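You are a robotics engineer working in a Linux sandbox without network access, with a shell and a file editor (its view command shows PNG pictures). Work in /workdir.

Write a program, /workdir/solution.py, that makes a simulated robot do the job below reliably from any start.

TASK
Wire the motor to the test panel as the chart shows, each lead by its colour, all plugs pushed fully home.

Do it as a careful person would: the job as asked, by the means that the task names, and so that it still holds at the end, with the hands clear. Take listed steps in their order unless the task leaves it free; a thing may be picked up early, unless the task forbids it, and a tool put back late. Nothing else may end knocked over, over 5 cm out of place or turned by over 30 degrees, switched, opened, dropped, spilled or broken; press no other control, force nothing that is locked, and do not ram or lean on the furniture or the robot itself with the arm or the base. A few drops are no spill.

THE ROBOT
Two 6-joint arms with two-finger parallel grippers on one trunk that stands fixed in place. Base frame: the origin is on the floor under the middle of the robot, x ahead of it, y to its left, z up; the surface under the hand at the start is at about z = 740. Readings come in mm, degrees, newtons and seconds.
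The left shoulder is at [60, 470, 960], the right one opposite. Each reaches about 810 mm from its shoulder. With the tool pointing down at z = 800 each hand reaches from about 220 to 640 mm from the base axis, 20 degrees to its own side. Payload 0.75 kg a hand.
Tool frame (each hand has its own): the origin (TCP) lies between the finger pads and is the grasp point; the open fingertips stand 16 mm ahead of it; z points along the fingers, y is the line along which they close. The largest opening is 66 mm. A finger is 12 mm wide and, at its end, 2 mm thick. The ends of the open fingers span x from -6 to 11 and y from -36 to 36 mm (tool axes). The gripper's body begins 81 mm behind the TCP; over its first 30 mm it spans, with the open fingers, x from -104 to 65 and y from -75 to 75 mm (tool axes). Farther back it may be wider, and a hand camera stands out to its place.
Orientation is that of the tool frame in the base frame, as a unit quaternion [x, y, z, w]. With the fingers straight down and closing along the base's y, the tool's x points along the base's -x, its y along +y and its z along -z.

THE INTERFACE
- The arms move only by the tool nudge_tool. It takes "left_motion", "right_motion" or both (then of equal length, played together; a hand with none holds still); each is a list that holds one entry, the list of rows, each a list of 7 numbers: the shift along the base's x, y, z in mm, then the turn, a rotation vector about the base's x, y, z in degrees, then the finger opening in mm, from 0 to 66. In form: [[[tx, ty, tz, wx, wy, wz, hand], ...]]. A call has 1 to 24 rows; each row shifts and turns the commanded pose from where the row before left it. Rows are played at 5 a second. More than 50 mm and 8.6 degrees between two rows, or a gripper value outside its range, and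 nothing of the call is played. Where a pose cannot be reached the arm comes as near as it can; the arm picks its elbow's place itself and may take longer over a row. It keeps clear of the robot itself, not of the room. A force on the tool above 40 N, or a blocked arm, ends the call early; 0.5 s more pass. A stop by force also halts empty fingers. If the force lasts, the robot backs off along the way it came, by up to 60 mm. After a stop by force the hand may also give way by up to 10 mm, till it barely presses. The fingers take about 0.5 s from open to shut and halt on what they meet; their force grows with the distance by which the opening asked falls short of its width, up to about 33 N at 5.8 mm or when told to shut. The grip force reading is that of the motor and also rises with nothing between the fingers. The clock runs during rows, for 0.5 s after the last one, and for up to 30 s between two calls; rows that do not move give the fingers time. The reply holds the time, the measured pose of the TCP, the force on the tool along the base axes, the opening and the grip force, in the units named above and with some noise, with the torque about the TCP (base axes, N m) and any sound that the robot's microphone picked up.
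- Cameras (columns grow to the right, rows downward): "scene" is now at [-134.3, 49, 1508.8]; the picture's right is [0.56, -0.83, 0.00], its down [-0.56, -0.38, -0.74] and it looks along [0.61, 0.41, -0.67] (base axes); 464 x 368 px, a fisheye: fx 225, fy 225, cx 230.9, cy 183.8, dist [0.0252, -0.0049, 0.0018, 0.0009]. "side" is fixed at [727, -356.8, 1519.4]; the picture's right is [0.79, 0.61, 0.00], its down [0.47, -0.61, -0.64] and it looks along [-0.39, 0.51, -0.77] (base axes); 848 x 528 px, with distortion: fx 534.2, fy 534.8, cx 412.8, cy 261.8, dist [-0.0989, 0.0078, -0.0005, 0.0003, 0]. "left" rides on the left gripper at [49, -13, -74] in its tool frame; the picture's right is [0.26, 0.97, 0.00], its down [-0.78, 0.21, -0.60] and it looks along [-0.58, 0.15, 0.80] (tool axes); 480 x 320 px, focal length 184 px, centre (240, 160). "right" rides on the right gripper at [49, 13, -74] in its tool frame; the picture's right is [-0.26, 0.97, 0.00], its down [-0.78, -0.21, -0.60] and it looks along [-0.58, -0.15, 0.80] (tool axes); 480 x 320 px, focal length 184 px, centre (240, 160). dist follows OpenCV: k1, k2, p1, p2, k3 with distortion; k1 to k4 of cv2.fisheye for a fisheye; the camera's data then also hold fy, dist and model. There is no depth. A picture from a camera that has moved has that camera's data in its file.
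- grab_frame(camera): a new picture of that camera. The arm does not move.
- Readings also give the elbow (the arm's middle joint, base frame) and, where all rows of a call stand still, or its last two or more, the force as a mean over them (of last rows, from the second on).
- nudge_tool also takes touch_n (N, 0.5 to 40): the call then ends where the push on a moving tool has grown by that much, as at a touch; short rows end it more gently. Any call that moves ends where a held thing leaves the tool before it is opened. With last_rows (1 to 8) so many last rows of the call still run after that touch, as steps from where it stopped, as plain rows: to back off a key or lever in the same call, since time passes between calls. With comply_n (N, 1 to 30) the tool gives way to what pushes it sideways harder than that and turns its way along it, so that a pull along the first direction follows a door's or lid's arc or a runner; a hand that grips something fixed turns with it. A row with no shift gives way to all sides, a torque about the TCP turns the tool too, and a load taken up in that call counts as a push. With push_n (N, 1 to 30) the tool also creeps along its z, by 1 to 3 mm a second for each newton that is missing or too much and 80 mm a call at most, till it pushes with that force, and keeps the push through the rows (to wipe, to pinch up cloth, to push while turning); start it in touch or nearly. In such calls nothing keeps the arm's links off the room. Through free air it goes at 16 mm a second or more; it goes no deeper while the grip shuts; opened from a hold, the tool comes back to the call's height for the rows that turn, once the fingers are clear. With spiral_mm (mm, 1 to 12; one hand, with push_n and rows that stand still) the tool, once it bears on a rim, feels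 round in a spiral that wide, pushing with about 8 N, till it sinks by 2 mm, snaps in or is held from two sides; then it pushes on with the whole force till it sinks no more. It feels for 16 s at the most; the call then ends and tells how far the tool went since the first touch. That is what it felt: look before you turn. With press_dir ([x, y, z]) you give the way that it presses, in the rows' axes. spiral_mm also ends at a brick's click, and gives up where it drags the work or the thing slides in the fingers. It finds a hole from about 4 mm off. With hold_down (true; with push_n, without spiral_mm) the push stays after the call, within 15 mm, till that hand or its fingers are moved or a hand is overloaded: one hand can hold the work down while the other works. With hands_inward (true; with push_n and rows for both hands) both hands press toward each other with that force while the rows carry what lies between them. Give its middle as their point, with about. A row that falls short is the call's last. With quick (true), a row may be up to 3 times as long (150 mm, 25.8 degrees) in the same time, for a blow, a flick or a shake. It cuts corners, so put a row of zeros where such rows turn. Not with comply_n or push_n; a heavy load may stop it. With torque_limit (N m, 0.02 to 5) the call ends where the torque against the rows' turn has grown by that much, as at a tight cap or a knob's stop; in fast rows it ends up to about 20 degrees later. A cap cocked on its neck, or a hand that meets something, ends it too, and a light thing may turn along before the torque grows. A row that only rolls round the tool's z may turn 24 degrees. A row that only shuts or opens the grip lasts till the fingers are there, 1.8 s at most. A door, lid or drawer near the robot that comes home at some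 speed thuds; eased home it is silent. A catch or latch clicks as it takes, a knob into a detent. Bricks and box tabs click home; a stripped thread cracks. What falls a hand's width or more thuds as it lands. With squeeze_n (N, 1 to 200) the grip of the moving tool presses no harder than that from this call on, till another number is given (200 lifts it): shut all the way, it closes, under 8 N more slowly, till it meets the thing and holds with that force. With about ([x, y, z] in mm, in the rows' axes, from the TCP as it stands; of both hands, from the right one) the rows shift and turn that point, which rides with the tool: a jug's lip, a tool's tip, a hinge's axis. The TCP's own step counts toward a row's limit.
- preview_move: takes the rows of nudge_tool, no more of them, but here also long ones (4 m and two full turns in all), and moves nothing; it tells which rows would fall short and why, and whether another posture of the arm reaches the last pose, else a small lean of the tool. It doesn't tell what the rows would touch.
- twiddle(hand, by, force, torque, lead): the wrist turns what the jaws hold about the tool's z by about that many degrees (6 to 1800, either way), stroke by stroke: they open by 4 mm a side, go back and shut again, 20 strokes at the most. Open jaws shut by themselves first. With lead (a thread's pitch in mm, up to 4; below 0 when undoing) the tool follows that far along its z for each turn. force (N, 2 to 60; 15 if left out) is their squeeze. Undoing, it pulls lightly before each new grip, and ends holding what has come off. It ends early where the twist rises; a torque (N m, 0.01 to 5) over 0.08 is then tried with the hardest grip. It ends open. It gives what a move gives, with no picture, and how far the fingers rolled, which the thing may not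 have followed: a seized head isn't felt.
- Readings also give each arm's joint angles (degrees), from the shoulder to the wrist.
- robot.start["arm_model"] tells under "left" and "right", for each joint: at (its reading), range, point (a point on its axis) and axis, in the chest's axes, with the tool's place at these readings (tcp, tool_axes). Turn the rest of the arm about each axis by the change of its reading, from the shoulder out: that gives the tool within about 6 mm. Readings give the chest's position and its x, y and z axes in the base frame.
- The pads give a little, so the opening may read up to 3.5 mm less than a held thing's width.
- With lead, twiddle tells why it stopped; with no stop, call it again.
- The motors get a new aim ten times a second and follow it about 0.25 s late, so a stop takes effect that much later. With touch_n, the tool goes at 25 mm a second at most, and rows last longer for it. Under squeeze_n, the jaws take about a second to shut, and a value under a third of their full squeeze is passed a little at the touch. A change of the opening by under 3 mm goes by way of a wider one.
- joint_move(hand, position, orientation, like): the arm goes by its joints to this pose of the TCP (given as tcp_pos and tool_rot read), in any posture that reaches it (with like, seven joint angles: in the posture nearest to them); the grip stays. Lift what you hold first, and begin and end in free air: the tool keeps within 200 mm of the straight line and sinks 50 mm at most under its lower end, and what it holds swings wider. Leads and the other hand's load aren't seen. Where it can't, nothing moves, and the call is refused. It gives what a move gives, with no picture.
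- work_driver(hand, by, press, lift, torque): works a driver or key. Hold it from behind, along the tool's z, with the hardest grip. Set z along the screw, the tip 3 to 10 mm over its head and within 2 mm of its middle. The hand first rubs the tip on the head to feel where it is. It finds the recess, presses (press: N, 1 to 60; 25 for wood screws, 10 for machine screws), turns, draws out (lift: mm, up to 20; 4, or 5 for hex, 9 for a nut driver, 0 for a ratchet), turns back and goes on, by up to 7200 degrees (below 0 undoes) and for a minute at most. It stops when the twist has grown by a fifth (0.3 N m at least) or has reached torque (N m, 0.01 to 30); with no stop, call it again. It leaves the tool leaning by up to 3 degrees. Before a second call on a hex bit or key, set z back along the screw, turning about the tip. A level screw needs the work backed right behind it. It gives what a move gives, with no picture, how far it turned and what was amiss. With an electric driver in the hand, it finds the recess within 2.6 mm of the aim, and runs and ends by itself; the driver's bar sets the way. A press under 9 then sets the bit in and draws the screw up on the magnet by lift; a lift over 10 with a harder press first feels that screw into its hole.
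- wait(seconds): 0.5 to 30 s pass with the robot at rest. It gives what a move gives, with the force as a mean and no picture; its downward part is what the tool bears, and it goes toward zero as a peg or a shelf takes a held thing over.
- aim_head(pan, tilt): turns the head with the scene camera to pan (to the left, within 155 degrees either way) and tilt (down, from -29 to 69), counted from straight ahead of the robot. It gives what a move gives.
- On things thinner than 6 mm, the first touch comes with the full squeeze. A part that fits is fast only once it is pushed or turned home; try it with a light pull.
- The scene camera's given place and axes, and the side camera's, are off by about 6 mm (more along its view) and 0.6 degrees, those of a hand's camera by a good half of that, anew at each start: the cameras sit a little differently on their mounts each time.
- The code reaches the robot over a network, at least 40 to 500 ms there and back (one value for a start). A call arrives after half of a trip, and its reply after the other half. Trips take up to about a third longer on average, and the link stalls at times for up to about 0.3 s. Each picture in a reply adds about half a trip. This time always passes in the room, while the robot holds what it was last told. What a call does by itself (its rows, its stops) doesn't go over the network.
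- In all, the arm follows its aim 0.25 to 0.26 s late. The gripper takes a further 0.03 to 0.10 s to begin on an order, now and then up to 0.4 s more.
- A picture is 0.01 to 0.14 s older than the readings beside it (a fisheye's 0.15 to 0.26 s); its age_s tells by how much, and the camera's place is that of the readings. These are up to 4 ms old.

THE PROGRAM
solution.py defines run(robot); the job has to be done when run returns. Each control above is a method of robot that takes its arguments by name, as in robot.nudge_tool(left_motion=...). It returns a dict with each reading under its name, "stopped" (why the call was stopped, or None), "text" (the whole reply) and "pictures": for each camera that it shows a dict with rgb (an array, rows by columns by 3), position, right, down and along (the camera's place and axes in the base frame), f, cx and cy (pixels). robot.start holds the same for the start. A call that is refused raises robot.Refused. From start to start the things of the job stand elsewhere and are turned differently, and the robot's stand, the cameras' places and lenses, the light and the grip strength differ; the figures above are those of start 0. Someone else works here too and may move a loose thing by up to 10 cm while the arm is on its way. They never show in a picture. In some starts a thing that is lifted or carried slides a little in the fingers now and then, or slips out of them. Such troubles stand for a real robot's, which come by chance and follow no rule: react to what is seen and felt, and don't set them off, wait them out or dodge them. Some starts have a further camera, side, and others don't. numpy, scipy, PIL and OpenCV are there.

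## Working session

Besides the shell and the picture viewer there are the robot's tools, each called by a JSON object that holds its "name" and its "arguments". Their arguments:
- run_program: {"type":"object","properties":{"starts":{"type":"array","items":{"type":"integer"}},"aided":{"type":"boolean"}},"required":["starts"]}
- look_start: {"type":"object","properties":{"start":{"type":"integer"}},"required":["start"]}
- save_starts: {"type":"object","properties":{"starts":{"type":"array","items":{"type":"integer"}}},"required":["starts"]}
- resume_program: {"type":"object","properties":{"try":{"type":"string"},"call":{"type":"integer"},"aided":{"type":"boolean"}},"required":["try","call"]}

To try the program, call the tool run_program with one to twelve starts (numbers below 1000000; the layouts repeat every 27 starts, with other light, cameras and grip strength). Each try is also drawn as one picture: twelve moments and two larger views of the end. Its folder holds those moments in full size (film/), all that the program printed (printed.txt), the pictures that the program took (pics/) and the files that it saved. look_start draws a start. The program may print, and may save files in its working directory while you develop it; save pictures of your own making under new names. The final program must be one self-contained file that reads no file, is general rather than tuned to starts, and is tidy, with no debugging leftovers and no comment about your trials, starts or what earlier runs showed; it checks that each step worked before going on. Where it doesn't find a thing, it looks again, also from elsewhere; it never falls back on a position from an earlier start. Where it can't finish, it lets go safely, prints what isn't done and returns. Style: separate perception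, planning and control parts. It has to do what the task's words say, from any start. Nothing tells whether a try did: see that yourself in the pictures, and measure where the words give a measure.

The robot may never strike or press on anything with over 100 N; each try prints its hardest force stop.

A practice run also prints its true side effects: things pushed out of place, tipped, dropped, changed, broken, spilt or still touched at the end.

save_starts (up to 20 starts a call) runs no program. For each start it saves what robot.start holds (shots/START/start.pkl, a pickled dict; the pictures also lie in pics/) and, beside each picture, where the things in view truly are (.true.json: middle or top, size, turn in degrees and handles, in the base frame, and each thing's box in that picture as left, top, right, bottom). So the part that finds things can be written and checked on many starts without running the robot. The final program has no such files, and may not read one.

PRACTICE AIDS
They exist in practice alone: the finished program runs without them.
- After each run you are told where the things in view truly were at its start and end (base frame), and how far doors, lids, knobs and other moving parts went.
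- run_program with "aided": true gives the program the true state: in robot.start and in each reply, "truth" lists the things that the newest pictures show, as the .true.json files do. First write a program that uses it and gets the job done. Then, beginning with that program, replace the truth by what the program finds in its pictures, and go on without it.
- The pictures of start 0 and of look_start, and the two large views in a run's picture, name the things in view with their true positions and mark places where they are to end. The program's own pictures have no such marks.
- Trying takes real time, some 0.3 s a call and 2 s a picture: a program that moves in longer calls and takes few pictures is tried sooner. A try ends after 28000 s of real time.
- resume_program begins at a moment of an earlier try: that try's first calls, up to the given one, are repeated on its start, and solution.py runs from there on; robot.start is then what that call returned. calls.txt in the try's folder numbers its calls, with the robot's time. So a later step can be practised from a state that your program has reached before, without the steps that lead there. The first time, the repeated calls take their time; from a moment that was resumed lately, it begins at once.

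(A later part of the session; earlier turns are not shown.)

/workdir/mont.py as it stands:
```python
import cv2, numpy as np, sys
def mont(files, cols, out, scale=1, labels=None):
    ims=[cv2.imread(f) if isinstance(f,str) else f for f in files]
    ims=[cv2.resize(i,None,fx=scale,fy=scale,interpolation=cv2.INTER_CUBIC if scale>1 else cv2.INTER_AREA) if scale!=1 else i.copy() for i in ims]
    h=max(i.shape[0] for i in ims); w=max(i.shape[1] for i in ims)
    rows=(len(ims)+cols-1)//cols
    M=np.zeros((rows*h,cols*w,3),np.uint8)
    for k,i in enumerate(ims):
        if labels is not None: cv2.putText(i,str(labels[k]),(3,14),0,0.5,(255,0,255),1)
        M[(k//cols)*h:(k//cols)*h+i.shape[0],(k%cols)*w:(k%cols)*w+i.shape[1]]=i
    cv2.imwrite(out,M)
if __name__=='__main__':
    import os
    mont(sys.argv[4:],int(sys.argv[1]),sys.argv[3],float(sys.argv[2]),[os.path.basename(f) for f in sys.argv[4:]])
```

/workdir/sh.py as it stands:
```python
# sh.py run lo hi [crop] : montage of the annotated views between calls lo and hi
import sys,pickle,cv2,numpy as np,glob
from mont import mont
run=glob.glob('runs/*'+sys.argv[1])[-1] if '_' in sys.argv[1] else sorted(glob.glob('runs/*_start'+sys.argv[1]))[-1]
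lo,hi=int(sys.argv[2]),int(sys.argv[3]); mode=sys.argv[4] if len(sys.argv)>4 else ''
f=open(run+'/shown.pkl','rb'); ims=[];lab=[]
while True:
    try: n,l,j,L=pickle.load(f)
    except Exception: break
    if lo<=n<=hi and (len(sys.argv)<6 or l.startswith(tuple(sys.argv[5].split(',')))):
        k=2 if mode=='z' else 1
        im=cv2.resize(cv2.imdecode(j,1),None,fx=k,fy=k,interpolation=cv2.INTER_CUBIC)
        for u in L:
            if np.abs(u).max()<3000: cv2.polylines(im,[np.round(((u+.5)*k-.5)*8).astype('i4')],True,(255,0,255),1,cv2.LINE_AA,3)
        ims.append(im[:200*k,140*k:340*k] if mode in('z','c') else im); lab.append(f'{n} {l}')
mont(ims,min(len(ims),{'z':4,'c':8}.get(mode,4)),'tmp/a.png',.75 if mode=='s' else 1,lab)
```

```bash
cd /workdir; ls runs | tail -4; cat runs/011_start0/notes.txt | cut -c1-200
```

```text
011_start0
011_start1
011_start2
011_start3
[4 6s] scene panel 0.8203537 [526. 250. 783.]
[4 6s] scene motor 0.81184024 [ 508. -136.  783.]
[13 22s]    cal motor True 97/146 [-0.7  0.1 -0.1 -0.8 -0.1 -0.6]
[13 22s]    cal motor True 109/131 [-0.5 -0.1 -0.1 -1.  -0.5 -0.6]
[13 22s]    cal panel False 25/63 [-0.5 -0.1 -0.1 -1.  -0.5 -0.6]
[13 22s]    cal motor True 103/150 [-0.5 -0.1  0.  -0.9 -0.5 -0.5]
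[13 22s]    cal panel True 74/111 [-0.6 -0.1 -0.  -1.  -0.6 -0.5]
[13 22s]    cal motor True 48/63 [-0.6 -0.1 -0.1 -1.  -0.5 -0.5]
[13 22s]    cal panel True 210/322 [-0.6 -0.2 -0.  -1.  -0.6 -0.5]
[22 39s]    cal panel True 112/141 [-0.7  0.2 -0.3  1.   2.7  0.9]
[22 39s]    cal panel True 91/150 [-0.7  0.1 -0.4  1.3  3.   0.5]
[22 39s]    cal panel True 192/287 [-0.8  0.  -0.3  1.3  3.1  0.5]
[22 39s]    cal panel True 144/218 [-0.9 -0.  -0.3  1.3  3.1  0.2]
[22 39s]    cal motor False 24/46 [-0.9 -0.  -0.3  1.3  3.1  0.2]
[22 39s]    red none [(array([401., 448., 746.]), 90), (array([436., 421., 746.]), 90)]
[22 39s]    yellow [299.3 412.5 746. ] hd 78 dip 0 sc 0.57 cr 0.01 true [312. 417. 746.] tilt 90 err [-11.9  -0.6   0. ]
[22 39s]    yellow [256.  421.8 746. ] hd 78 dip -0 sc 0.52 cr 0.02 true [269. 426. 746.] tilt 90 err [-12.2  -0.3   0. ]
[22 39s]    blue none [(array([420., 184., 746.]), 90), (array([461., 169., 746.]), 90)]
[22 39s]    green none [(array([391., -81., 746.]), 88), (array([432., -93., 746.]), 90)]
[22 39s]    black none [(array([ 282., -123.,  746.]), 90), (array([ 323., -105.,  746.]), 90)]
[24 48s]    fit panel True 139/221 [-0.1 -0.8  0.5 -0.1  0.  -0. ] [0.  0.  0.5 0.6 0.8 0.6]
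[24 48s]    red none [(array([401., 448., 746.]), 90), (array([436., 421., 746.]), 90)]
[26 50s]    fit panel True 72/147 [-0.8 -1.4  1.4 -0.4  0.1 -0.1] [0.  0.  0.7 0.7 0.6 0. ]
[26 50s]    red none [(array([401., 448., 746.]), 90), (array([436., 421., 746.]), 90)]
[28 51s]    fit panel True 135/244 [-0.6  0.2  0.7 -0.   0.1  0.3] [0.7 0.7 0.  0.  0.4 0.5]
[28 51s]    red [386.8 445.9 746. ] hd 55 dip 0 sc 0.67 cr 0.00 true [401. 448. 746.] tilt 90 err [-11.9   1.2   0. ]
[28 51s]    red [422.6 420.2 746. ] hd 55 dip 0 sc 0.64 cr 0.02 true [436. 421. 746.] tilt 90 err [-11.1   2.5   0. ]
[28 51s] PICK red AMMETER IN left (50, 0, 0) 24.0 True [386.8 445.9 746. ]
[30 54s]    red [390.5 448.4 746. ] hd 54 dip -0 sc 0.72 cr 0.00 true [401. 448. 746.] tilt 90 err [-8.2  3.6  0. ]
[30 54s]    pick (50, 0, 0) ahead 76.0 aside 5.6 twist 1.7
[32 56s]    red [391.4 449.2 746. ] hd 54 dip -0 sc 0.81 cr 0.00 true [401. 448. 746.] tilt 90 err [-7.3  4.4  0. ]
[32 56s]    pick (50, 0, 0) ahead 27.4 aside 7.1 twist 1.5
[34 58s]    red [391.6 449.3 746. ] hd 54 dip 0 sc 0.95 cr 0.00 true [401. 448. 746.] tilt 90 err [-7.1  4.5  0. ]
[34 58s]    pick (50, 0, 0) ahead 26.9 aside 6.9 twist 1.2
[36 60s]    red [392.4 449.5 746. ] hd 55 dip 0 sc 0.93 cr 0.00 true [401. 448. 746.] tilt 90 err [-6.3  4.8  0. ]
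[36 60s]    pick (50, 0, 0) ahead 27.6 aside 6.3 twist 1.2
[37 63s] MISSED red
[39 64s]    fit panel True 62/110 [-0.8 -0.3 -0.1 -0.1  0.1  0.1] [0.7 0.5 0.  0.  0.  0. ]
[39 64s]    red [387.5 446.4 746. ] hd 54 dip 0 sc 0.71 cr 0.00 true [401. 448. 746.] tilt 90 err [-11.2   1.6   0. ]
[39 64s]    red [423.  420.4 746. ] hd 55 dip -0 sc 0.66 cr 0.00 true [436. 421. 746.] tilt 90 err [-10.7   2.6   0. ]
[39 64s] PICK red AMMETER IN left (50, 0, 12) 24.0 True [387.5 446.4 746. ]
[41 66s]    red [389.8 447.9 746. ] hd 54 dip -0 sc 0.75 cr 0.00 true [401. 448. 746.] tilt 90 err [-8.8  3.1  0. ]
[41 66s]    pick (50, 0, 12) ahead 76.0 aside 6.0 twist 1.4
[43 68s]    red [390.5 448.5 746. ] hd 54 dip -0 sc 0.81 cr 0.00 true [401. 448. 746.] tilt 90 err [-8.1  3.8  0. ]
[43 68s]    pick (50, 0, 12) ahead 26.6 aside 6.3 twist 1.4
[45 71s]    red [391.  448.8 746. ] hd 54 dip 0 sc 0.92 cr 0.00 true [401. 448. 746.] tilt 90 err [-7.7  4.   0. ]
[45 71s]    pick (50, 0, 12) ahead 25.7 aside 5.9 twist 1.2
[47 73s]    red [391.4 449.1 746. ] hd 54 dip 0 sc 0.95 cr 0.00 true [401. 448. 746.] tilt 90 err [-7.3  4.3  0. ]
[47 73s]    pick (50, 0, 12) ahead 26.7 aside 7.1 twist 1.1
[48 75s] MISSED red
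[50 77s]    fit panel True 181/326 [-0.4  0.1  0.5  0.1  0.2  0. ] [0.6 0.5 0.7 0.5 0.4 0.4]
[50 77s]    red [386.8 446.  746. ] hd 54 dip 0 sc 0.75 cr 0.00 true [401. 448. 746.] tilt 90 err [-11.8   1.2   0. ]
[50 77s]    red [421.8 418.7 746. ] hd -126 dip -0 sc 0.47 cr 0.00 true [436. 421. 746.] tilt 90 err [-16.5  -5.5   0. ]
[52 79s]    fit panel True 144/296 [-2.   1.8 -0.9  0.5  0.8  0.5] [0.  0.5 0.4 0.6 0.6 0.4]
[52 79s]    red [386.6 445.2 746. ] hd 55 dip -0 sc 0.73 cr 0.00 true [401. 448. 746.] tilt 90 err [-12.1   0.5   0. ]
[52 79s]    red [422.7 419.9 746. ] hd 55 dip -0 sc 0.66 cr 0.01 true [436. 421. 746.] tilt 90 err [-11.1   2.2   0. ]
[52 79s] PICK red AMMETER IN left (50, 0, -12) 24.0 True [386.6 445.2 746. ]
[54 84s]    red [391.6 449.3 746. ] hd 54 dip -0 sc 0.56 cr 0.00 true [401. 448. 746.] tilt 90 err [-7.1  4.6  0. ]
[54 84s]    pick (50, 0, -12) ahead 76.2 aside 8.3 twist 2.0
[56 86s]    red [393. 450. 746.] hd 54 dip 0 sc 0.75 cr 0.00 true [401. 448. 746.] tilt 90 err [-5.7  5.3  0. ]
[56 86s]    pick (50, 0, -12) ahead 28.7 aside 5.5 twist 1.0
[58 88s]    red [393.4 449.9 746. ] hd 54 dip 0 sc 0.93 cr 0.00 true [401. 448. 746.] tilt 90 err [-5.3  5.1  0. ]
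[58 88s]    pick (50, 0, -12) ahead 27.8 aside 6.5 twist 0.9
[60 90s]    red [393.8 449.9 746. ] hd 55 dip 0 sc 0.94 cr 0.00 true [401. 448. 746.] tilt 90 err [-4.9  5.2  0. ]
[60 90s]    pick (50, 0, -12) ahead 27.9 aside 6.5 twist 1.0
[61 92s] MISSED red
[63 94s]    fit panel True 64/109 [-1.3 -1.  -0.1 -0.3  0.2  0.1] [0.7 0.6 0.  0.  0.  0. ]
[63 94s]    red [386.8 446.  746. ] hd 55 dip 0 sc 0.71 cr 0.00 true [401. 448. 746.] tilt 90 err [-11.9   1.3   0. ]
[63 94s]    red [422.5 420.5 746. ] hd 55 dip 0 sc 0.67 cr 0.00 true [436. 421. 746.] tilt 90 err [-11.1   2.8   0. ]
[63 94s] PICK red AMMETER IN left (50, 12, 0) 24.0 True [386.8 446.  746. ]
[65 96s]    red [389.4 448.3 746. ] hd 54 dip -0 sc 0.77 cr 0.00 true [401. 448. 746.] tilt 90 err [-9.3  3.5  0. ]
[65 96s]    pick (50, 12, 0) ahead 76.1 aside 5.4 twist 1.8
[67 98s]    red [390.6 448.8 746. ] hd 54 dip 0 sc 0.80 cr 0.00 true [401. 448. 746.] tilt 90 err [-8.1  4.1  0. ]
[67 98s]    pick (50, 12, 0) ahead 27.7 aside 5.6 twist 1.0
[69 100s]    red [390.8 448.8 746. ] hd 55 dip 0 sc 0.93 cr 0.00 true [401. 448. 746.] tilt 90 err [-7.9  4.1  0. ]
[69 100s]    pick (50, 12, 0) ahead 27.3 aside 4.6 twist 1.0
[70 102s]    trim left was [-3.7  4.8 -7.1] now [0.4 0.2 0.7] [-0.  0.  0.]
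[71 103s]    down [-1.1  0.5 -3.7] F [-3.6 -3.1 15.7]
[72 104s]    shut 10.4 F [-2.4 -2.1 13.7] middle [-0.4 -1.5 15.3]
[74 105s]    hold w 10.4 tip [26.1  0.7 35.9] slant 50.8->51.7 along 1.6 across -0.8 sc 0.94 true [397. 448. 768.] tilt 90 err [-7.   5.3 -0.6]
[74 105s] insert AMMETER IN -209.14670372854508
[78 114s]    fit panel False 26/184 [0. 0. 0. 0. 0. 0.] [0.1 0.  0.1 0.  0.  0. ]
[78 114s]    hold w 10.4 tip [25.8  0.3 34.1] slant 51.7->54.2 along -1.4 across -1.2 sc 0.90 true [508. 406. 830.] tilt 2 err [-0.4  2.4  3.9]
[80 116s]    fit panel False 19/171 [0. 0. 0. 0. 0. 0.] [0.  0.  0.2 0.  0.  0. ]
[80 116s]    hold w 10.4 tip [25.8  0.3 34.1] slant 54.2->54.3 along -0.0 across -0.0 sc 0.91 true [509. 407. 828.] tilt 0 err [-0.1  2.6  3.6]
[82 118s]    fit panel False 19/175 [0. 0. 0. 0. 0. 0.] [0.  0.1 0.1 0.  0.  0. ]
[82 118s]    hold w 10.4 tip [25.8  0.3 34.1] slant 54.3->54.2 along -0.0 across -0.0 sc 0.91 true [509. 407. 827.] tilt 0 err [-0.5  2.3  5. ]
[84 120s]    fit panel False 24/176 [0. 0. 0. 0. 0. 0.] [0.1 0.  0.2 0.  0.  0. ]
[84 120s]    hold w 10.4 tip [25.9  0.3 34.1] slant 54.2->54.2 along 0.0 across -0.0 sc 0.90 true [508. 406. 827.] tilt 0 err [-0.1  2.5  4.5]
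[84 120s] put down (array([425., 485., 746.]), np.float64(-25.045664559877782))
[88 130s] FAILED red AMMETER IN
[90 132s]    fit panel True 44/64 [-2.1  2.5 -2.2  0.6  0.6 -0. ] [0.8 0.  0.  0.  0.  0. ]
[90 132s]    red [417.4 478.1 746. ] hd -20 dip -0 sc 0.76 cr 0.00 true [433. 473. 746.] tilt 89 err [-11.8   3.7   0. ]
[90 132s]    red [394.  391.9 746. ] hd -125 dip -0 sc 0.61 cr 0.00 true [400. 384. 746.] tilt 90 err [-8.3  4.7  0. ]
[90 132s] PICK red AMMETER IN left (50, -12, 0) 24.0 True [417.4 478.1 746. ]
[92 135s]    red [425.8 474.7 746. ] hd -20 dip -0 sc 0.72 cr 0.00 true [433. 473. 746.] tilt 89 err [-3.4  0.4  0. ]
[92 135s]    pick (50, -12, 0) ahead 77.9 aside 10.3 twist 1.2
[94 137s]    red [426.4 475.4 746. ] hd -20 dip -0 sc 0.74 cr 0.00 true [433. 473. 746.] tilt 89 err [-2.8  1.1  0. ]
[94 137s]    pick (50, -12, 0) ahead 29.4 aside 6.7 twist 0.9
[96 140s]    red [426.7 475.6 746. ] hd -20 dip -0 sc 0.89 cr 0.00 true [433. 473. 746.] tilt 89 err [-2.6  1.2  0. ]
[96 140s]    pick (50, -12, 0) ahead 29.8 aside 7.4 twist 0.9
[98 142s]    red [426.6 476.  746. ] hd -20 dip -0 sc 0.97 cr 0.00 true [433. 473. 746.] tilt 89 err [-2.6  1.7  0. ]
[98 142s]    pick (50, -12, 0) ahead 29.8 aside 7.7 twist 1.0
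[99 144s] MISSED red
[101 148s]    fit panel True 55/90 [-1.7  2.  -0.9  0.4  0.4  0.2] [0.7 0.7 0.  0.  0.  0. ]
[101 148s]    red [417.3 478.  746. ] hd -20 dip -0 sc 0.68 cr 0.00 true [433. 473. 746.] tilt 89 err [-12.    3.7   0. ]
[101 148s]    red [393.8 391.  746. ] hd -125 dip -0 sc 0.58 cr 0.00 true [400. 384. 746.] tilt 90 err [-8.4  3.7  0. ]
[103 150s]    fit panel False 23/54 [0. 0. 0. 0. 0. 0.] [0. 0. 0. 0. 0. 0.]
[103 150s]    red [424.6 474.4 746. ] hd -20 dip -0 sc 0.58 cr 0.02 true [433. 473. 746.] tilt 89 err [-4.6 -0.   0. ]
[103 150s] PICK red SUPPLY LIVE left (50, 0, 0) 24.0 True [424.6 474.4 746. ]
[105 154s]    red [425.2 476.2 750.2] hd -18 dip -9 sc 0.65 cr 0.00 true [433. 473. 746.] tilt 89 err [-4.1  2.   4.8]
[105 154s]    pick (56, 0, 0) ahead 74.1 aside 12.3 twist 5.1
[107 156s]    red [427.9 477.1 746. ] hd -19 dip -0 sc 0.61 cr 0.00 true [433. 473. 746.] tilt 89 err [-1.3  2.7  0. ]
[107 156s]    pick (56, 0, 0) ahead 31.3 aside 2.4 twist 9.7
[108 157s]    trim left was [ -3.3  -1.6 -13.9] now [0.2 0.7 0.7] [ 0.  0. -0.]
[109 158s]    down [-1.4 -0.4 -3.9] F [-19.5   1.2  26.2]
[110 159s]    ! stopped in row 1 (left hand): the force on the tool passed its limit at 40 N (the readings are from after the stop); the commanded pose is now the measured one None []
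[110 159s]    shut 10.6 F [ 0.6 -0.7 -1.4] middle [-2.8  1.3 12.3]
[112 161s]    hold w 10.6 tip [21.9  0.8 34.1] slant 47.4->48.2 along 0.9 across -0.8 sc 0.90 true [434. 473. 779.] tilt 89 err [-1.9  3.5  0.6]
[112 161s] insert SUPPLY LIVE -159.24233516910476
[116 169s]    fit panel True 106/177 [-2.6 -2.3 -2.1 -0.2  0.9 -0.6] [0.7 0.6 0.5 0.5 0.  0. ]
[116 169s]    hold w 10.6 tip [22.4  0.6 34.2] slant 48.2->48.4 along 0.5 across -0.2 sc 0.88 true [509. 270. 825.] tilt 1 err [-4.9  5.1 -2.2]
[116 169s]    miss [ -1.5   4.  -10.8] tilt 1.9
[117 171s]    trim left was [-1.5  4.  -3.8] now [ 1.8 -0.1  2. ] [1. 0. 0.]
[118 173s]    trim left was [ 1.8 -0.1  0. ] now [-1.5  0.3  1.9] [1. 0. 1.]
[119 174s]    trim left was [-1.5  0.3  0. ] now [-0.3  0.3  2.8] [0. 0. 0.]
[120 175s]    push told 5 depth 1.9 side [-0.3  0. ] F [0. 0. 6.] 
[121 177s]    push told 10 depth 2.1 side [ 1.4 -0.3] F [-2.   0.6 11.4] 
[122 178s]    push told 15 depth 8.0 side [3.  1.5] F [ 6.6 -0.6  6.4] 
[123 179s]    push told 20 depth 12.3 side [2.7 1.7] F [5.8 1.7 6.8] 
[124 180s]    push told 25 depth 15.0 side [2.9 1.6] F [ 2.9  2.8 10.2] 
[125 181s]    push told 30 depth 17.1 side [3.1 1.5] F [-0.6  1.6 15.4] 
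[126 182s]    push told 35 depth 17.6 side [3.4 1.2] F [-3.4  3.2 19.6] 
[127 182s]    fit panel True 101/182 [-3.1 -2.1 -1.8 -0.2  1.  -0.5] [0.5 0.7 0.4 0.5 0.  0. ]
[127 182s]    hold w 10.6 tip [22.4  0.6 34.2] slant 48.4->48.4 along 0.0 across 0.0 sc 0.88 true [510. 275. 797.] tilt 1 err [-6.1  5.9 -2.3]
[131 187s]    fit panel True 102/180 [-2.6 -2.2 -2.  -0.2  0.8 -0.4] [0.6 0.5 0.5 0.5 0.  0. ]
[131 187s]    hold w 10.6 tip [22.8  0.4 34.4] slant 48.4->48.6 along 0.5 across -0.2 sc 0.88 true [508. 271. 824.] tilt 0 err [-5.8  5.5 -3. ]
[131 187s]    miss [-0.5  2.9 -9. ] tilt 1.7
[132 190s]    trim left was [-0.5  2.9 -2. ] now [0.5 1.2 1.1] [1. 0. 0.]
[133 192s]    trim left was [0.5 1.2 0. ] now [ 1.9 -0.3  2.2] [1. 0. 0.]
[134 193s]    trim left was [ 1.9 -0.3  0.2] now [-2.6 -0.9  0.1] [1. 0. 1.]
[135 195s]    trim left was [-2.6 -0.9  0. ] now [-0.3 -0.6  1.5] [0. 0. 0.]
[136 196s]    push told 5 depth 2.7 side [ 0.5 -0.6] F [-0.1  0.6  4.7] 
[137 197s]    push told 10 depth 3.3 side [ 1.4 -0.3] F [-1.1  4.   8.4] 
[138 199s]    push told 15 depth 7.9 side [1.7 1.1] F [4.3 0.1 5.7] 
[139 200s]    push told 20 depth 13.0 side [2. 1.] F [ 4.3 -0.5  5.4] 
[140 200s]    push told 25 depth 15.3 side [2.2 1.1] F [ 1.   1.5 10.4] 
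[141 202s]    push told 30 depth 17.8 side [2.4 1.4] F [-5.2  4.4 15.5] 
[142 203s]    push told 35 depth 18.8 side [2.8 1.1] F [-5.1  3.8 20. ] 
[143 203s]    fit panel True 100/184 [-2.6 -2.  -1.5 -0.2  0.9 -0.4] [0.4 0.6 0.3 0.6 0.  0. ]
[143 203s]    hold w 10.6 tip [22.8  0.4 34.4] slant 48.6->48.6 along 0.0 across 0.0 sc 0.88 true [510. 275. 797.] tilt 1 err [-7.   5.9 -3.3]
[144 204s]    ! None snap []
[145 206s]    ! None pop []
[147 208s]    fit panel True 116/181 [-1.6 -1.8 -1.8 -0.2  0.7 -0.4] [0.8 0.5 0.6 0.6 0.  0. ]
[147 208s]    hold w 10.6 tip [22.9  0.4 34.3] slant 48.6->48.8 along 0.0 across -0.1 sc 0.86 true [508. 268. 826.] tilt 0 err [-6.6  6.5 -2.4]
[147 208s]    miss [ -0.4   5.5 -11.6] tilt 1.5
[148 210s]    trim left was [-0.4  5.5 -4.6] now [-0.1 -1.9  3. ] [1. 0. 0.]
[149 212s]    trim left was [-0.1 -1.9  1. ] now [-0.6  0.3  3.8] [0. 0. 1.]
[150 214s]    trim left was [-0.6  0.3  1.8] now [ 0.   1.9 -0.2] [0. 1. 0.]
[151 216s]    trim left was [ 0.   1.9 -0.2] now [ 0.9 -3.1  3.6] [1. 0. 0.]
[152 218s]    push told 5 depth 2.2 side [-0.1  2.5] F [-1.8  2.   6. ] 
[153 219s]    push told 10 depth 3.7 side [1.6 1.8] F [ 2.1 -0.3  5.4] 
[154 220s]    push told 15 depth 7.9 side [2.2 1.3] F [ 4.9 -0.9  4.8] 
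[155 221s]    push told 20 depth 12.9 side [2.4 1.5] F [ 4.  -0.1  4.2] 
[156 222s]    push told 25 depth 15.6 side [2.7 1.3] F [ 0.5  1.  10.5] 
[157 223s]    push told 30 depth 17.8 side [3.2 1.4] F [-3.2  1.4 15.8] 
[158 224s]    push told 35 depth 18.2 side [3.3 1.5] F [-4.6  2.4 18.3] 
[159 224s]    fit panel True 100/184 [-2.4 -2.  -1.6 -0.2  0.8 -0.3] [0.4 0.7 0.4 0.6 0.  0. ]
[159 224s]    hold w 10.6 tip [22.9  0.4 34.3] slant 48.8->48.8 along 0.0 across 0.0 sc 0.86 true [509. 275. 797.] tilt 2 err [-6.6  6.2 -3. ]
[161 228s] put down (array([405., 285., 746.]), np.float64(87.60276571098174))
[165 237s] FAILED red SUPPLY LIVE
[167 238s]    fit panel True 126/225 [-0.1 -0.3  1.   0.1  0.   0.2] [0.  0.3 0.5 0.  0.5 0.5]
[167 238s]    red [433.6 345.  746. ] hd 102 dip -0 sc 0.77 cr 0.03 true [444. 345. 746.] tilt 90 err [-11.3   3.9   0. ]
[167 238s]    red [401.6 288.6 746. ] hd -92 dip -0 sc 0.50 cr 0.00 true [412. 291. 749.] tilt 75 err [-10.6  -6.4  -3. ]
[169 241s]    fit panel True 192/336 [-0.9  3.2 -1.1  0.4  0.6  0.4] [0.6 0.5 0.5 0.5 0.4 0.5]
[169 241s]    red [433.6 344.3 746. ] hd 102 dip -0 sc 0.63 cr 0.02 true [444. 345. 746.] tilt 90 err [-11.2   3.3   0. ]
[169 241s]    red [401.3 288.  746. ] hd 87 dip 0 sc 0.59 cr 0.00 true [412. 291. 749.] tilt 75 err [-10.5   1.   -3. ]
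[169 241s] PICK red SUPPLY LIVE left (50, 0, 0) 24.0 True [401.3 288.  746. ]
[171 244s]    red [401.9 289.7 746. ] hd 86 dip -0 sc 0.67 cr 0.00 true [412. 291. 749.] tilt 75 err [-9.8  2.7 -3. ]
[171 244s]    pick (50, 0, 0) ahead 72.7 aside 1.1 twist 1.3
[173 246s]    red [402.1 290.3 752.9] hd 84 dip 15 sc 0.82 cr 0.00 true [412. 291. 749.] tilt 75 err [-9.5  3.1  2.8]
[173 246s]    pick (50, 0, 0) ahead 14.9 aside 5.3 twist 15.7
[175 248s]    red [402.5 291.2 749.3] hd 84 dip 13 sc 0.93 cr 0.00 true [412. 291. 749.] tilt 75 err [-9.1  4.  -0.6]
[175 248s]    pick (50, 0, 0) ahead 26.5 aside 4.0 twist 1.7
[176 250s]    trim left was [-2.6  4.  -7. ] now [ 0.  -0.3 -0.5] [-0.  0.  0.]
[177 251s]    down [-0.4 -0.9 -1.2] F [-0.2 -2.3  7.5]
[178 252s]    shut 10.4 F [-0.5 -1.   5.7] middle [ 2.8 -1.  10.6]
[180 253s]    hold w 10.4 tip [28.1  0.2 30.6] slant 50.9->51.4 along 0.2 across -0.4 sc 0.94 true [406. 295. 770.] tilt 76 err [-8.3  3.6  0. ]
[180 253s] insert SUPPLY LIVE -189.27168608646082
[183 261s]    fit panel True 51/92 [-2.8 -1.5 -2.4  0.   0.4 -0.3] [0.  0.  0.6 0.7 0.  0. ]
[183 261s]    hold w 10.3 tip [28.2  0.2 30.6] slant 51.4->51.5 along 0.0 across -0.1 sc 0.83 true [511. 272. 824.] tilt 2 err [-7.4  5.1 -1.4]
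[183 261s]    miss [ -3.2   2.7 -10.6] tilt 0.9
[184 263s]    trim left was [-3.2  2.7 -3.6] now [ 1.7 -1.5  1.6] [1. 0. 0.]
[185 265s]    trim left was [ 1.7 -1.5  0. ] now [-1.2  2.1 -1. ] [0. 0. 1.]
[186 267s]    trim left was [-1.2  2.1 -1. ] now [ 0.4 -1.9  2.8] [1. 0. 0.]
[187 269s]    trim left was [ 0.4 -1.9  0.8] now [-0.9  0.6  1.3] [0. 0. 1.]
[188 270s]    push told 5 depth 4.2 side [1.  0.3] F [0.3 2.2 4.9] 
[189 272s]    push told 10 depth 7.6 side [0.9 0.3] F [-1.6  1.7  5.3] 
[190 273s]    push told 15 depth 11.3 side [1.1 0.4] F [-0.3  1.8  8. ] 
[191 274s]    push told 20 depth 13.9 side [1.4 0.2] F [-3.9  2.8 11. ] 
[192 275s]    ! None snap []
[192 275s]    push told 25 depth 18.0 side [1.8 0.4] F [-1.6  1.7  9.9] snap
[196 279s]    fit panel True 91/155 [-2.7 -1.6 -1.1 -0.2  0.6 -0.3] [0.  0.6 0.4 0.3 0. ]
[196 279s]    red [499.8 280.2 798. ] hd -180 dip 90 sc 0.00 cr 0.00 true [510. 275. 795.] tilt 0 err [-10.2   5.2  -1. ]
[196 279s] HOME red SUPPLY LIVE
```

```bash
cd /workdir && python3 sh.py 0 0 30; cat runs/011_start2/notes.txt | cut -c1-170 | head -150
```

```text
[4 6s] scene panel 0.9555413 [464. 210. 783.]
[4 6s] scene motor 0.88885736 [ 460. -166.  783.]
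[12 19s]    cal motor True 119/150 [-0.7  0.  -0.   4.9 -0.2 -1.6]
[12 19s]    cal motor True 132/150 [-0.8 -0.1 -0.1  4.9  0.2 -2.1]
[12 19s]    cal panel False 45/71 [-0.8 -0.1 -0.1  4.9  0.2 -2.1]
[12 19s]    cal motor True 90/102 [-0.7 -0.1 -0.1  5.   0.3 -1.6]
[12 19s]    cal panel True 142/171 [-1.2 -0.1 -0.1  4.9  0.3 -1.5]
[12 19s]    cal motor True 96/123 [-1.1 -0.2 -0.   5.   0.4 -1.4]
[12 19s]    cal panel True 132/171 [-1.1 -0.2 -0.   4.9  0.4 -1.3]
[21 36s]    cal panel True 105/129 [-0.6 -0.2 -0.1  0.7  1.1 -6.6]
[21 36s]    cal panel True 149/196 [-0.5 -0.3  0.2  1.   0.8 -7.2]
[21 36s]    cal panel True 192/268 [-0.6 -0.4  0.2  0.9  0.8 -7.1]
[21 36s]    cal panel True 99/143 [-0.6 -0.3  0.1  0.9  0.7 -7.2]
[21 36s]    red [416.3 298.5 746. ] hd 103 dip 0 sc 0.61 cr 0.07 true [418. 301. 746.] tilt 90 err [-2.6  1.4  0. ]
[21 36s]    red [373.4 287.6 746. ] hd 104 dip -0 sc 0.53 cr 0.01 true [375. 290. 746.] tilt 90 err [-2.6  1.5  0. ]
[21 36s]    yellow [205.5 396.9 746. ] hd 111 dip -0 sc 0.82 cr 0.01 true [209. 399. 746.] tilt 90 err [-4.9  1.7  0. ]
[21 36s]    yellow [246.7 412.1 746. ] hd 110 dip -0 sc 0.74 cr 0.01 true [250. 415. 746.] tilt 90 err [-4.6  0.9  0. ]
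[21 36s]    blue [242.7  30.5 746. ] hd 117 dip -0 sc 0.57 cr 0.01 true [246.  30. 746.] tilt 90 err [-5.2  4.1  0. ]
[21 36s]    blue [281.7  51.1 746. ] hd 118 dip -0 sc 0.53 cr 0.02 true [286.  50. 746.] tilt 90 err [-6.1  4.6  0. ]
[21 36s]    green [ 318.6 -153.7  746. ] hd -56 dip -0 sc 0.61 cr 0.02 true [ 326. -162.  746.] tilt 88 err [-5.1  5.   0. ]
[21 36s]    green [ 355.5 -131.5  743. ] hd -57 dip 0 sc 0.58 cr 0.02 true [ 362. -140.  746.] tilt 90 err [-4.3  5.2 -3. ]
[21 36s]    black [ 311.  -280.2  746. ] hd -99 dip -0 sc 0.73 cr 0.00 true [ 314. -289.  746.] tilt 90 err [-3.6  4.9  0. ]
[21 36s]    black [ 267.8 -273.3  746. ] hd -99 dip -0 sc 0.66 cr 0.00 true [ 270. -282.  746.] tilt 90 err [-2.8  4.7  0. ]
[23 46s]    fit panel True 191/298 [-0.4  0.1  0.3 -0.1  0.   0.1] [0.7 0.7 0.7 0.7 0.7 0.7]
[23 46s]    red [372.9 288.1 746. ] hd 105 dip -0 sc 0.78 cr 0.00 true [375. 290. 746.] tilt 90 err [-3.1  1.9  0. ]
[23 46s]    red [415.7 300.  746. ] hd 105 dip -0 sc 0.72 cr 0.14 true [418. 301. 746.] tilt 90 err [-3.4  2.8  0. ]
[23 46s] PICK red SUPPLY LIVE left (50, 0, -12) 24.0 True [372.9 288.1 746. ]
[25 49s]    red [374.2 288.7 746. ] hd 105 dip -0 sc 0.73 cr 0.00 true [375. 290. 746.] tilt 90 err [-1.9  2.6  0. ]
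[25 49s]    pick (50, 0, -12) ahead 77.9 aside 5.6 twist 1.3
[27 51s]    red [374.6 288.8 746. ] hd 105 dip -0 sc 0.83 cr 0.00 true [375. 290. 746.] tilt 90 err [-1.4  2.7  0. ]
[27 51s]    pick (50, 0, -12) ahead 26.5 aside 5.2 twist 2.0
[29 54s]    red [374.8 289.  746. ] hd 105 dip -0 sc 0.95 cr 0.00 true [375. 290. 746.] tilt 90 err [-1.2  2.9  0. ]
[29 54s]    pick (50, 0, -12) ahead 27.7 aside 5.5 twist 1.8
[31 56s]    red [374.8 289.4 746. ] hd 105 dip -0 sc 0.96 cr 0.00 true [375. 290. 746.] tilt 90 err [-1.2  3.2  0. ]
[31 56s]    pick (50, 0, -12) ahead 28.3 aside 4.1 twist 1.6
[32 58s]    trim left was [-1.6  3.8 -9.1] now [-0.9  0.1  0.8] [ 1.  0. -0.]
[33 60s]    down [-0.1  0.6 -4.1] F [-8.4  6.8 13.6]
[34 61s]    shut 10.7 F [-6.3  7.1 10. ] middle [ 1.1 -2.1 15.4]
[36 63s]    hold w 10.7 tip [26.7  1.  36.2] slant 49.7->51.2 along 1.0 across -0.7 sc 0.93 true [375. 291. 766.] tilt 91 err [-0.4  4.4 -1.3]
[36 63s] insert SUPPLY LIVE -189.31135029477275
[39 71s]    fit panel True 70/109 [-2.4  0.3 -2.8  0.3  0.5 -0.4] [0.  0.  0.6 0.7 0.1 0. ]
[39 71s]    hold w 10.7 tip [26.7  0.6 36. ] slant 51.2->51.4 along -0.1 across -0.2 sc 0.69 true [457. 221. 831.] tilt 2 err [ 1.2  4.  -1.9]
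[39 71s]    miss [ -1.1   4.1 -17.1] tilt 0.6
[40 73s]    trim left was [ -1.1   4.1 -10.1] now [ 2.  -2.3  2.5] [1. 0. 0.]
[41 75s]    trim left was [ 2.  -2.3  0.5] now [-0.6  1.6  0.5] [0. 0. 1.]
[42 78s]    trim left was [-0.6  1.6  0. ] now [ 0.4 -1.9  3.5] [1. 0. 0.]
[43 80s]    trim left was [ 0.4 -1.9  1.5] now [-0.8  1.2  3.9] [0. 0. 1.]
[44 81s]    push told 5 depth 1.4 side [ 1.4 -1.3] F [1.1 0.5 4.9] 
[45 83s]    push told 10 depth 2.5 side [ 2.8 -1.3] F [ 1.9 -1.6  6. ] 
[46 84s]    push told 15 depth 5.8 side [ 3.5 -0.5] F [ 4.8 -0.4  6.3] 
[47 85s]    push told 20 depth 10.5 side [ 3.4 -0.5] F [ 6.7 -1.9  4.9] 
[48 86s]    push told 25 depth 13.5 side [ 3.9 -0.6] F [4.3 0.7 9.4] 
[49 88s]    push told 30 depth 16.4 side [ 3.9 -0.8] F [ 2.5  0.7 12.1] 
[50 89s]    ! None snap []
[50 89s]    push told 35 depth 18.8 side [ 4.5 -0.7] F [-1.8  3.4 18.1] snap
[54 93s]    fit panel True 107/188 [-2.3  0.2 -1.2  0.2  0.5 -0.1] [0.  0.6 0.5 0.6 0. ]
[54 93s]    red [456.9 230.  798. ] hd -180 dip 90 sc 0.00 cr 0.00 true [460. 225. 795.] tilt 1 err [-3.1  5.  -1. ]
[54 93s] HOME red SUPPLY LIVE
[56 98s]    fit panel True 74/102 [ 0.2  1.6  0.7  0.2 -0.   0.3] [0.  0.8 0.  0.  0. ]
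[56 98s]    red [423.9 291.1 746. ] hd 99 dip -0 sc 0.74 cr 0.00 true [426. 291. 746.] tilt 90 err [-2.8  4.   0. ]
[56 98s] NO GRASP red
[59 108s]    fit motor True 100/124 [-1.7  1.4  1.2  0.2  0.2  0.6] [0.9 0.  0.9 0.9]
[59 108s]    green [ 315.6 -152.7  746. ] hd -57 dip -0 sc 0.83 cr 0.05 true [ 326. -162.  746.] tilt 88 err [-8.2  5.9  0. ]
[59 108s]    green [ 352.1 -130.5  746. ] hd -56 dip -0 sc 0.77 cr 0.06 true [ 362. -140.  746.] tilt 90 err [-7.7  6.2  0. ]
[59 108s] PICK green ROTOR IN right (50, 0, 0) 24.0 True [ 315.6 -152.7  746. ]
[61 112s]    green [ 319.1 -156.5  746. ] hd -57 dip -0 sc 0.73 cr 0.00 true [ 326. -162.  746.] tilt 88 err [-4.7  2.2  0. ]
[61 112s]    pick (50, 0, 0) ahead 77.0 aside 7.0 twist 1.9
[63 114s]    green [ 320.5 -157.4  746. ] hd -57 dip -0 sc 0.79 cr 0.00 true [ 326. -162.  746.] tilt 88 err [-3.3  1.2  0. ]
[63 114s]    pick (50, 0, 0) ahead 25.8 aside 5.6 twist 1.5
[65 117s]    green [ 321. -157.  746.] hd -58 dip -0 sc 0.94 cr 0.00 true [ 326. -162.  746.] tilt 88 err [-2.9  1.6  0. ]
[65 117s]    pick (50, 0, 0) ahead 26.7 aside 4.0 twist 1.4
[66 119s]    trim right was [ 0.5 -4.  -7.6] now [-1.8 -1.   0.9] [ 1.  0. -0.]
[67 122s]    trim right was [-1.8 -1.   0. ] now [1.5 1.6 3.1] [ 0.  0. -1.]
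[68 124s]    trim right was [1.5 1.6 1.1] now [-1.  -1.2  2.8] [ 1.  0. -0.]
[69 126s]    trim right was [-1.  -1.2  0.8] now [-0.5  0.7  4.6] [ 0.  0. -1.]
[70 127s]    down [ 0.3  1.8 -1.3] F [-4.1 -7.   6.4]
[71 128s]    shut 10.6 F [-1.4 -2.3  6. ] middle [ 1.2  0.3 11.8]
[73 130s]    hold w 10.6 tip [26.1 -0.  32.6] slant 49.9->50.2 along 0.4 across -0.2 sc 0.92 true [ 324. -165.  771.] tilt 89 err [-1.8  3.  -1.4]
[73 130s] insert ROTOR IN 190.39013557699607
[76 138s]    fit motor True 91/116 [-1.9  3.  -0.   0.3  0.2  0.4] [0.7 0.6 0.7 0.5]
[76 138s]    hold w 10.4 tip [25.4 -0.  32.1] slant 50.2->50.1 along -0.8 across 0.1 sc 0.57 true [ 457. -140.  828.] tilt 3 err [-3.6  5.7 -0.3]
[76 138s]    miss [  1.6  -7.6 -15.7] tilt 1.0
[78 140s]    fit motor False 70/93 [0. 0. 0. 0. 0. 0.] [0.4 0.3 0.5 0.4]
[78 140s]    hold w 10.4 tip [25.7 -0.1 32.3] slant 50.1->50.1 along 0.4 across -0.0 sc 0.58 true [ 463. -145.  828.] tilt 3 err [-1.3  2.4 -0. ]
[80 143s]    fit motor True 67/93 [-0.9  1.2 -0.6  0.2  0.1  0.1] [0.4 0.4 0.6 0.3]
[80 143s]    hold w 10.4 tip [25.3 -0.2 32. ] slant 50.1->50.2 along -0.5 across -0.0 sc 0.57 true [ 464. -146.  828.] tilt 3 err [-2.9  4.6 -0.7]
[80 143s]    miss [ -4.7  -1.5 -15.4] tilt 0.8
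[81 144s]    trim right was [-4.7 -1.5 -8.4] now [ 0.3  0.2 -0.7] [0. 0. 0.]
[82 146s]    push told 5 depth 2.0 side [-0.8 -0.9] F [ 0.6 -1.6  3.8] 
[83 148s]    push told 10 depth 5.4 side [-0.7 -0.8] F [ 1.9 -0.4  5. ] 
[84 149s]    push told 15 depth 10.1 side [-0.3 -0.7] F [3.  1.5 5.2] 
[85 150s]    push told 20 depth 11.4 side [-0.2 -0.8] F [ 0.1 -1.7 11.2] 
[86 152s]    push told 25 depth 13.6 side [ 0.4 -0.8] F [-1.2 -4.7 14.8] 
[87 153s]    ! None snap []
[87 153s]    push told 30 depth 17.6 side [ 0.8 -0.9] F [ 0.6 -2.1 11.8] snap
[91 156s]    fit motor True 92/128 [-0.6  1.2  0.2  0.2  0.  -0. ] [0.8 0.8 0.8]
[91 156s]    green [ 457.2 -142.9  798. ] hd -180 dip 90 sc 0.00 cr 0.00 true [ 460. -147.  795.] tilt 1 err [-2.8  4.1 -1. ]
[91 156s] HOME green ROTOR IN
```

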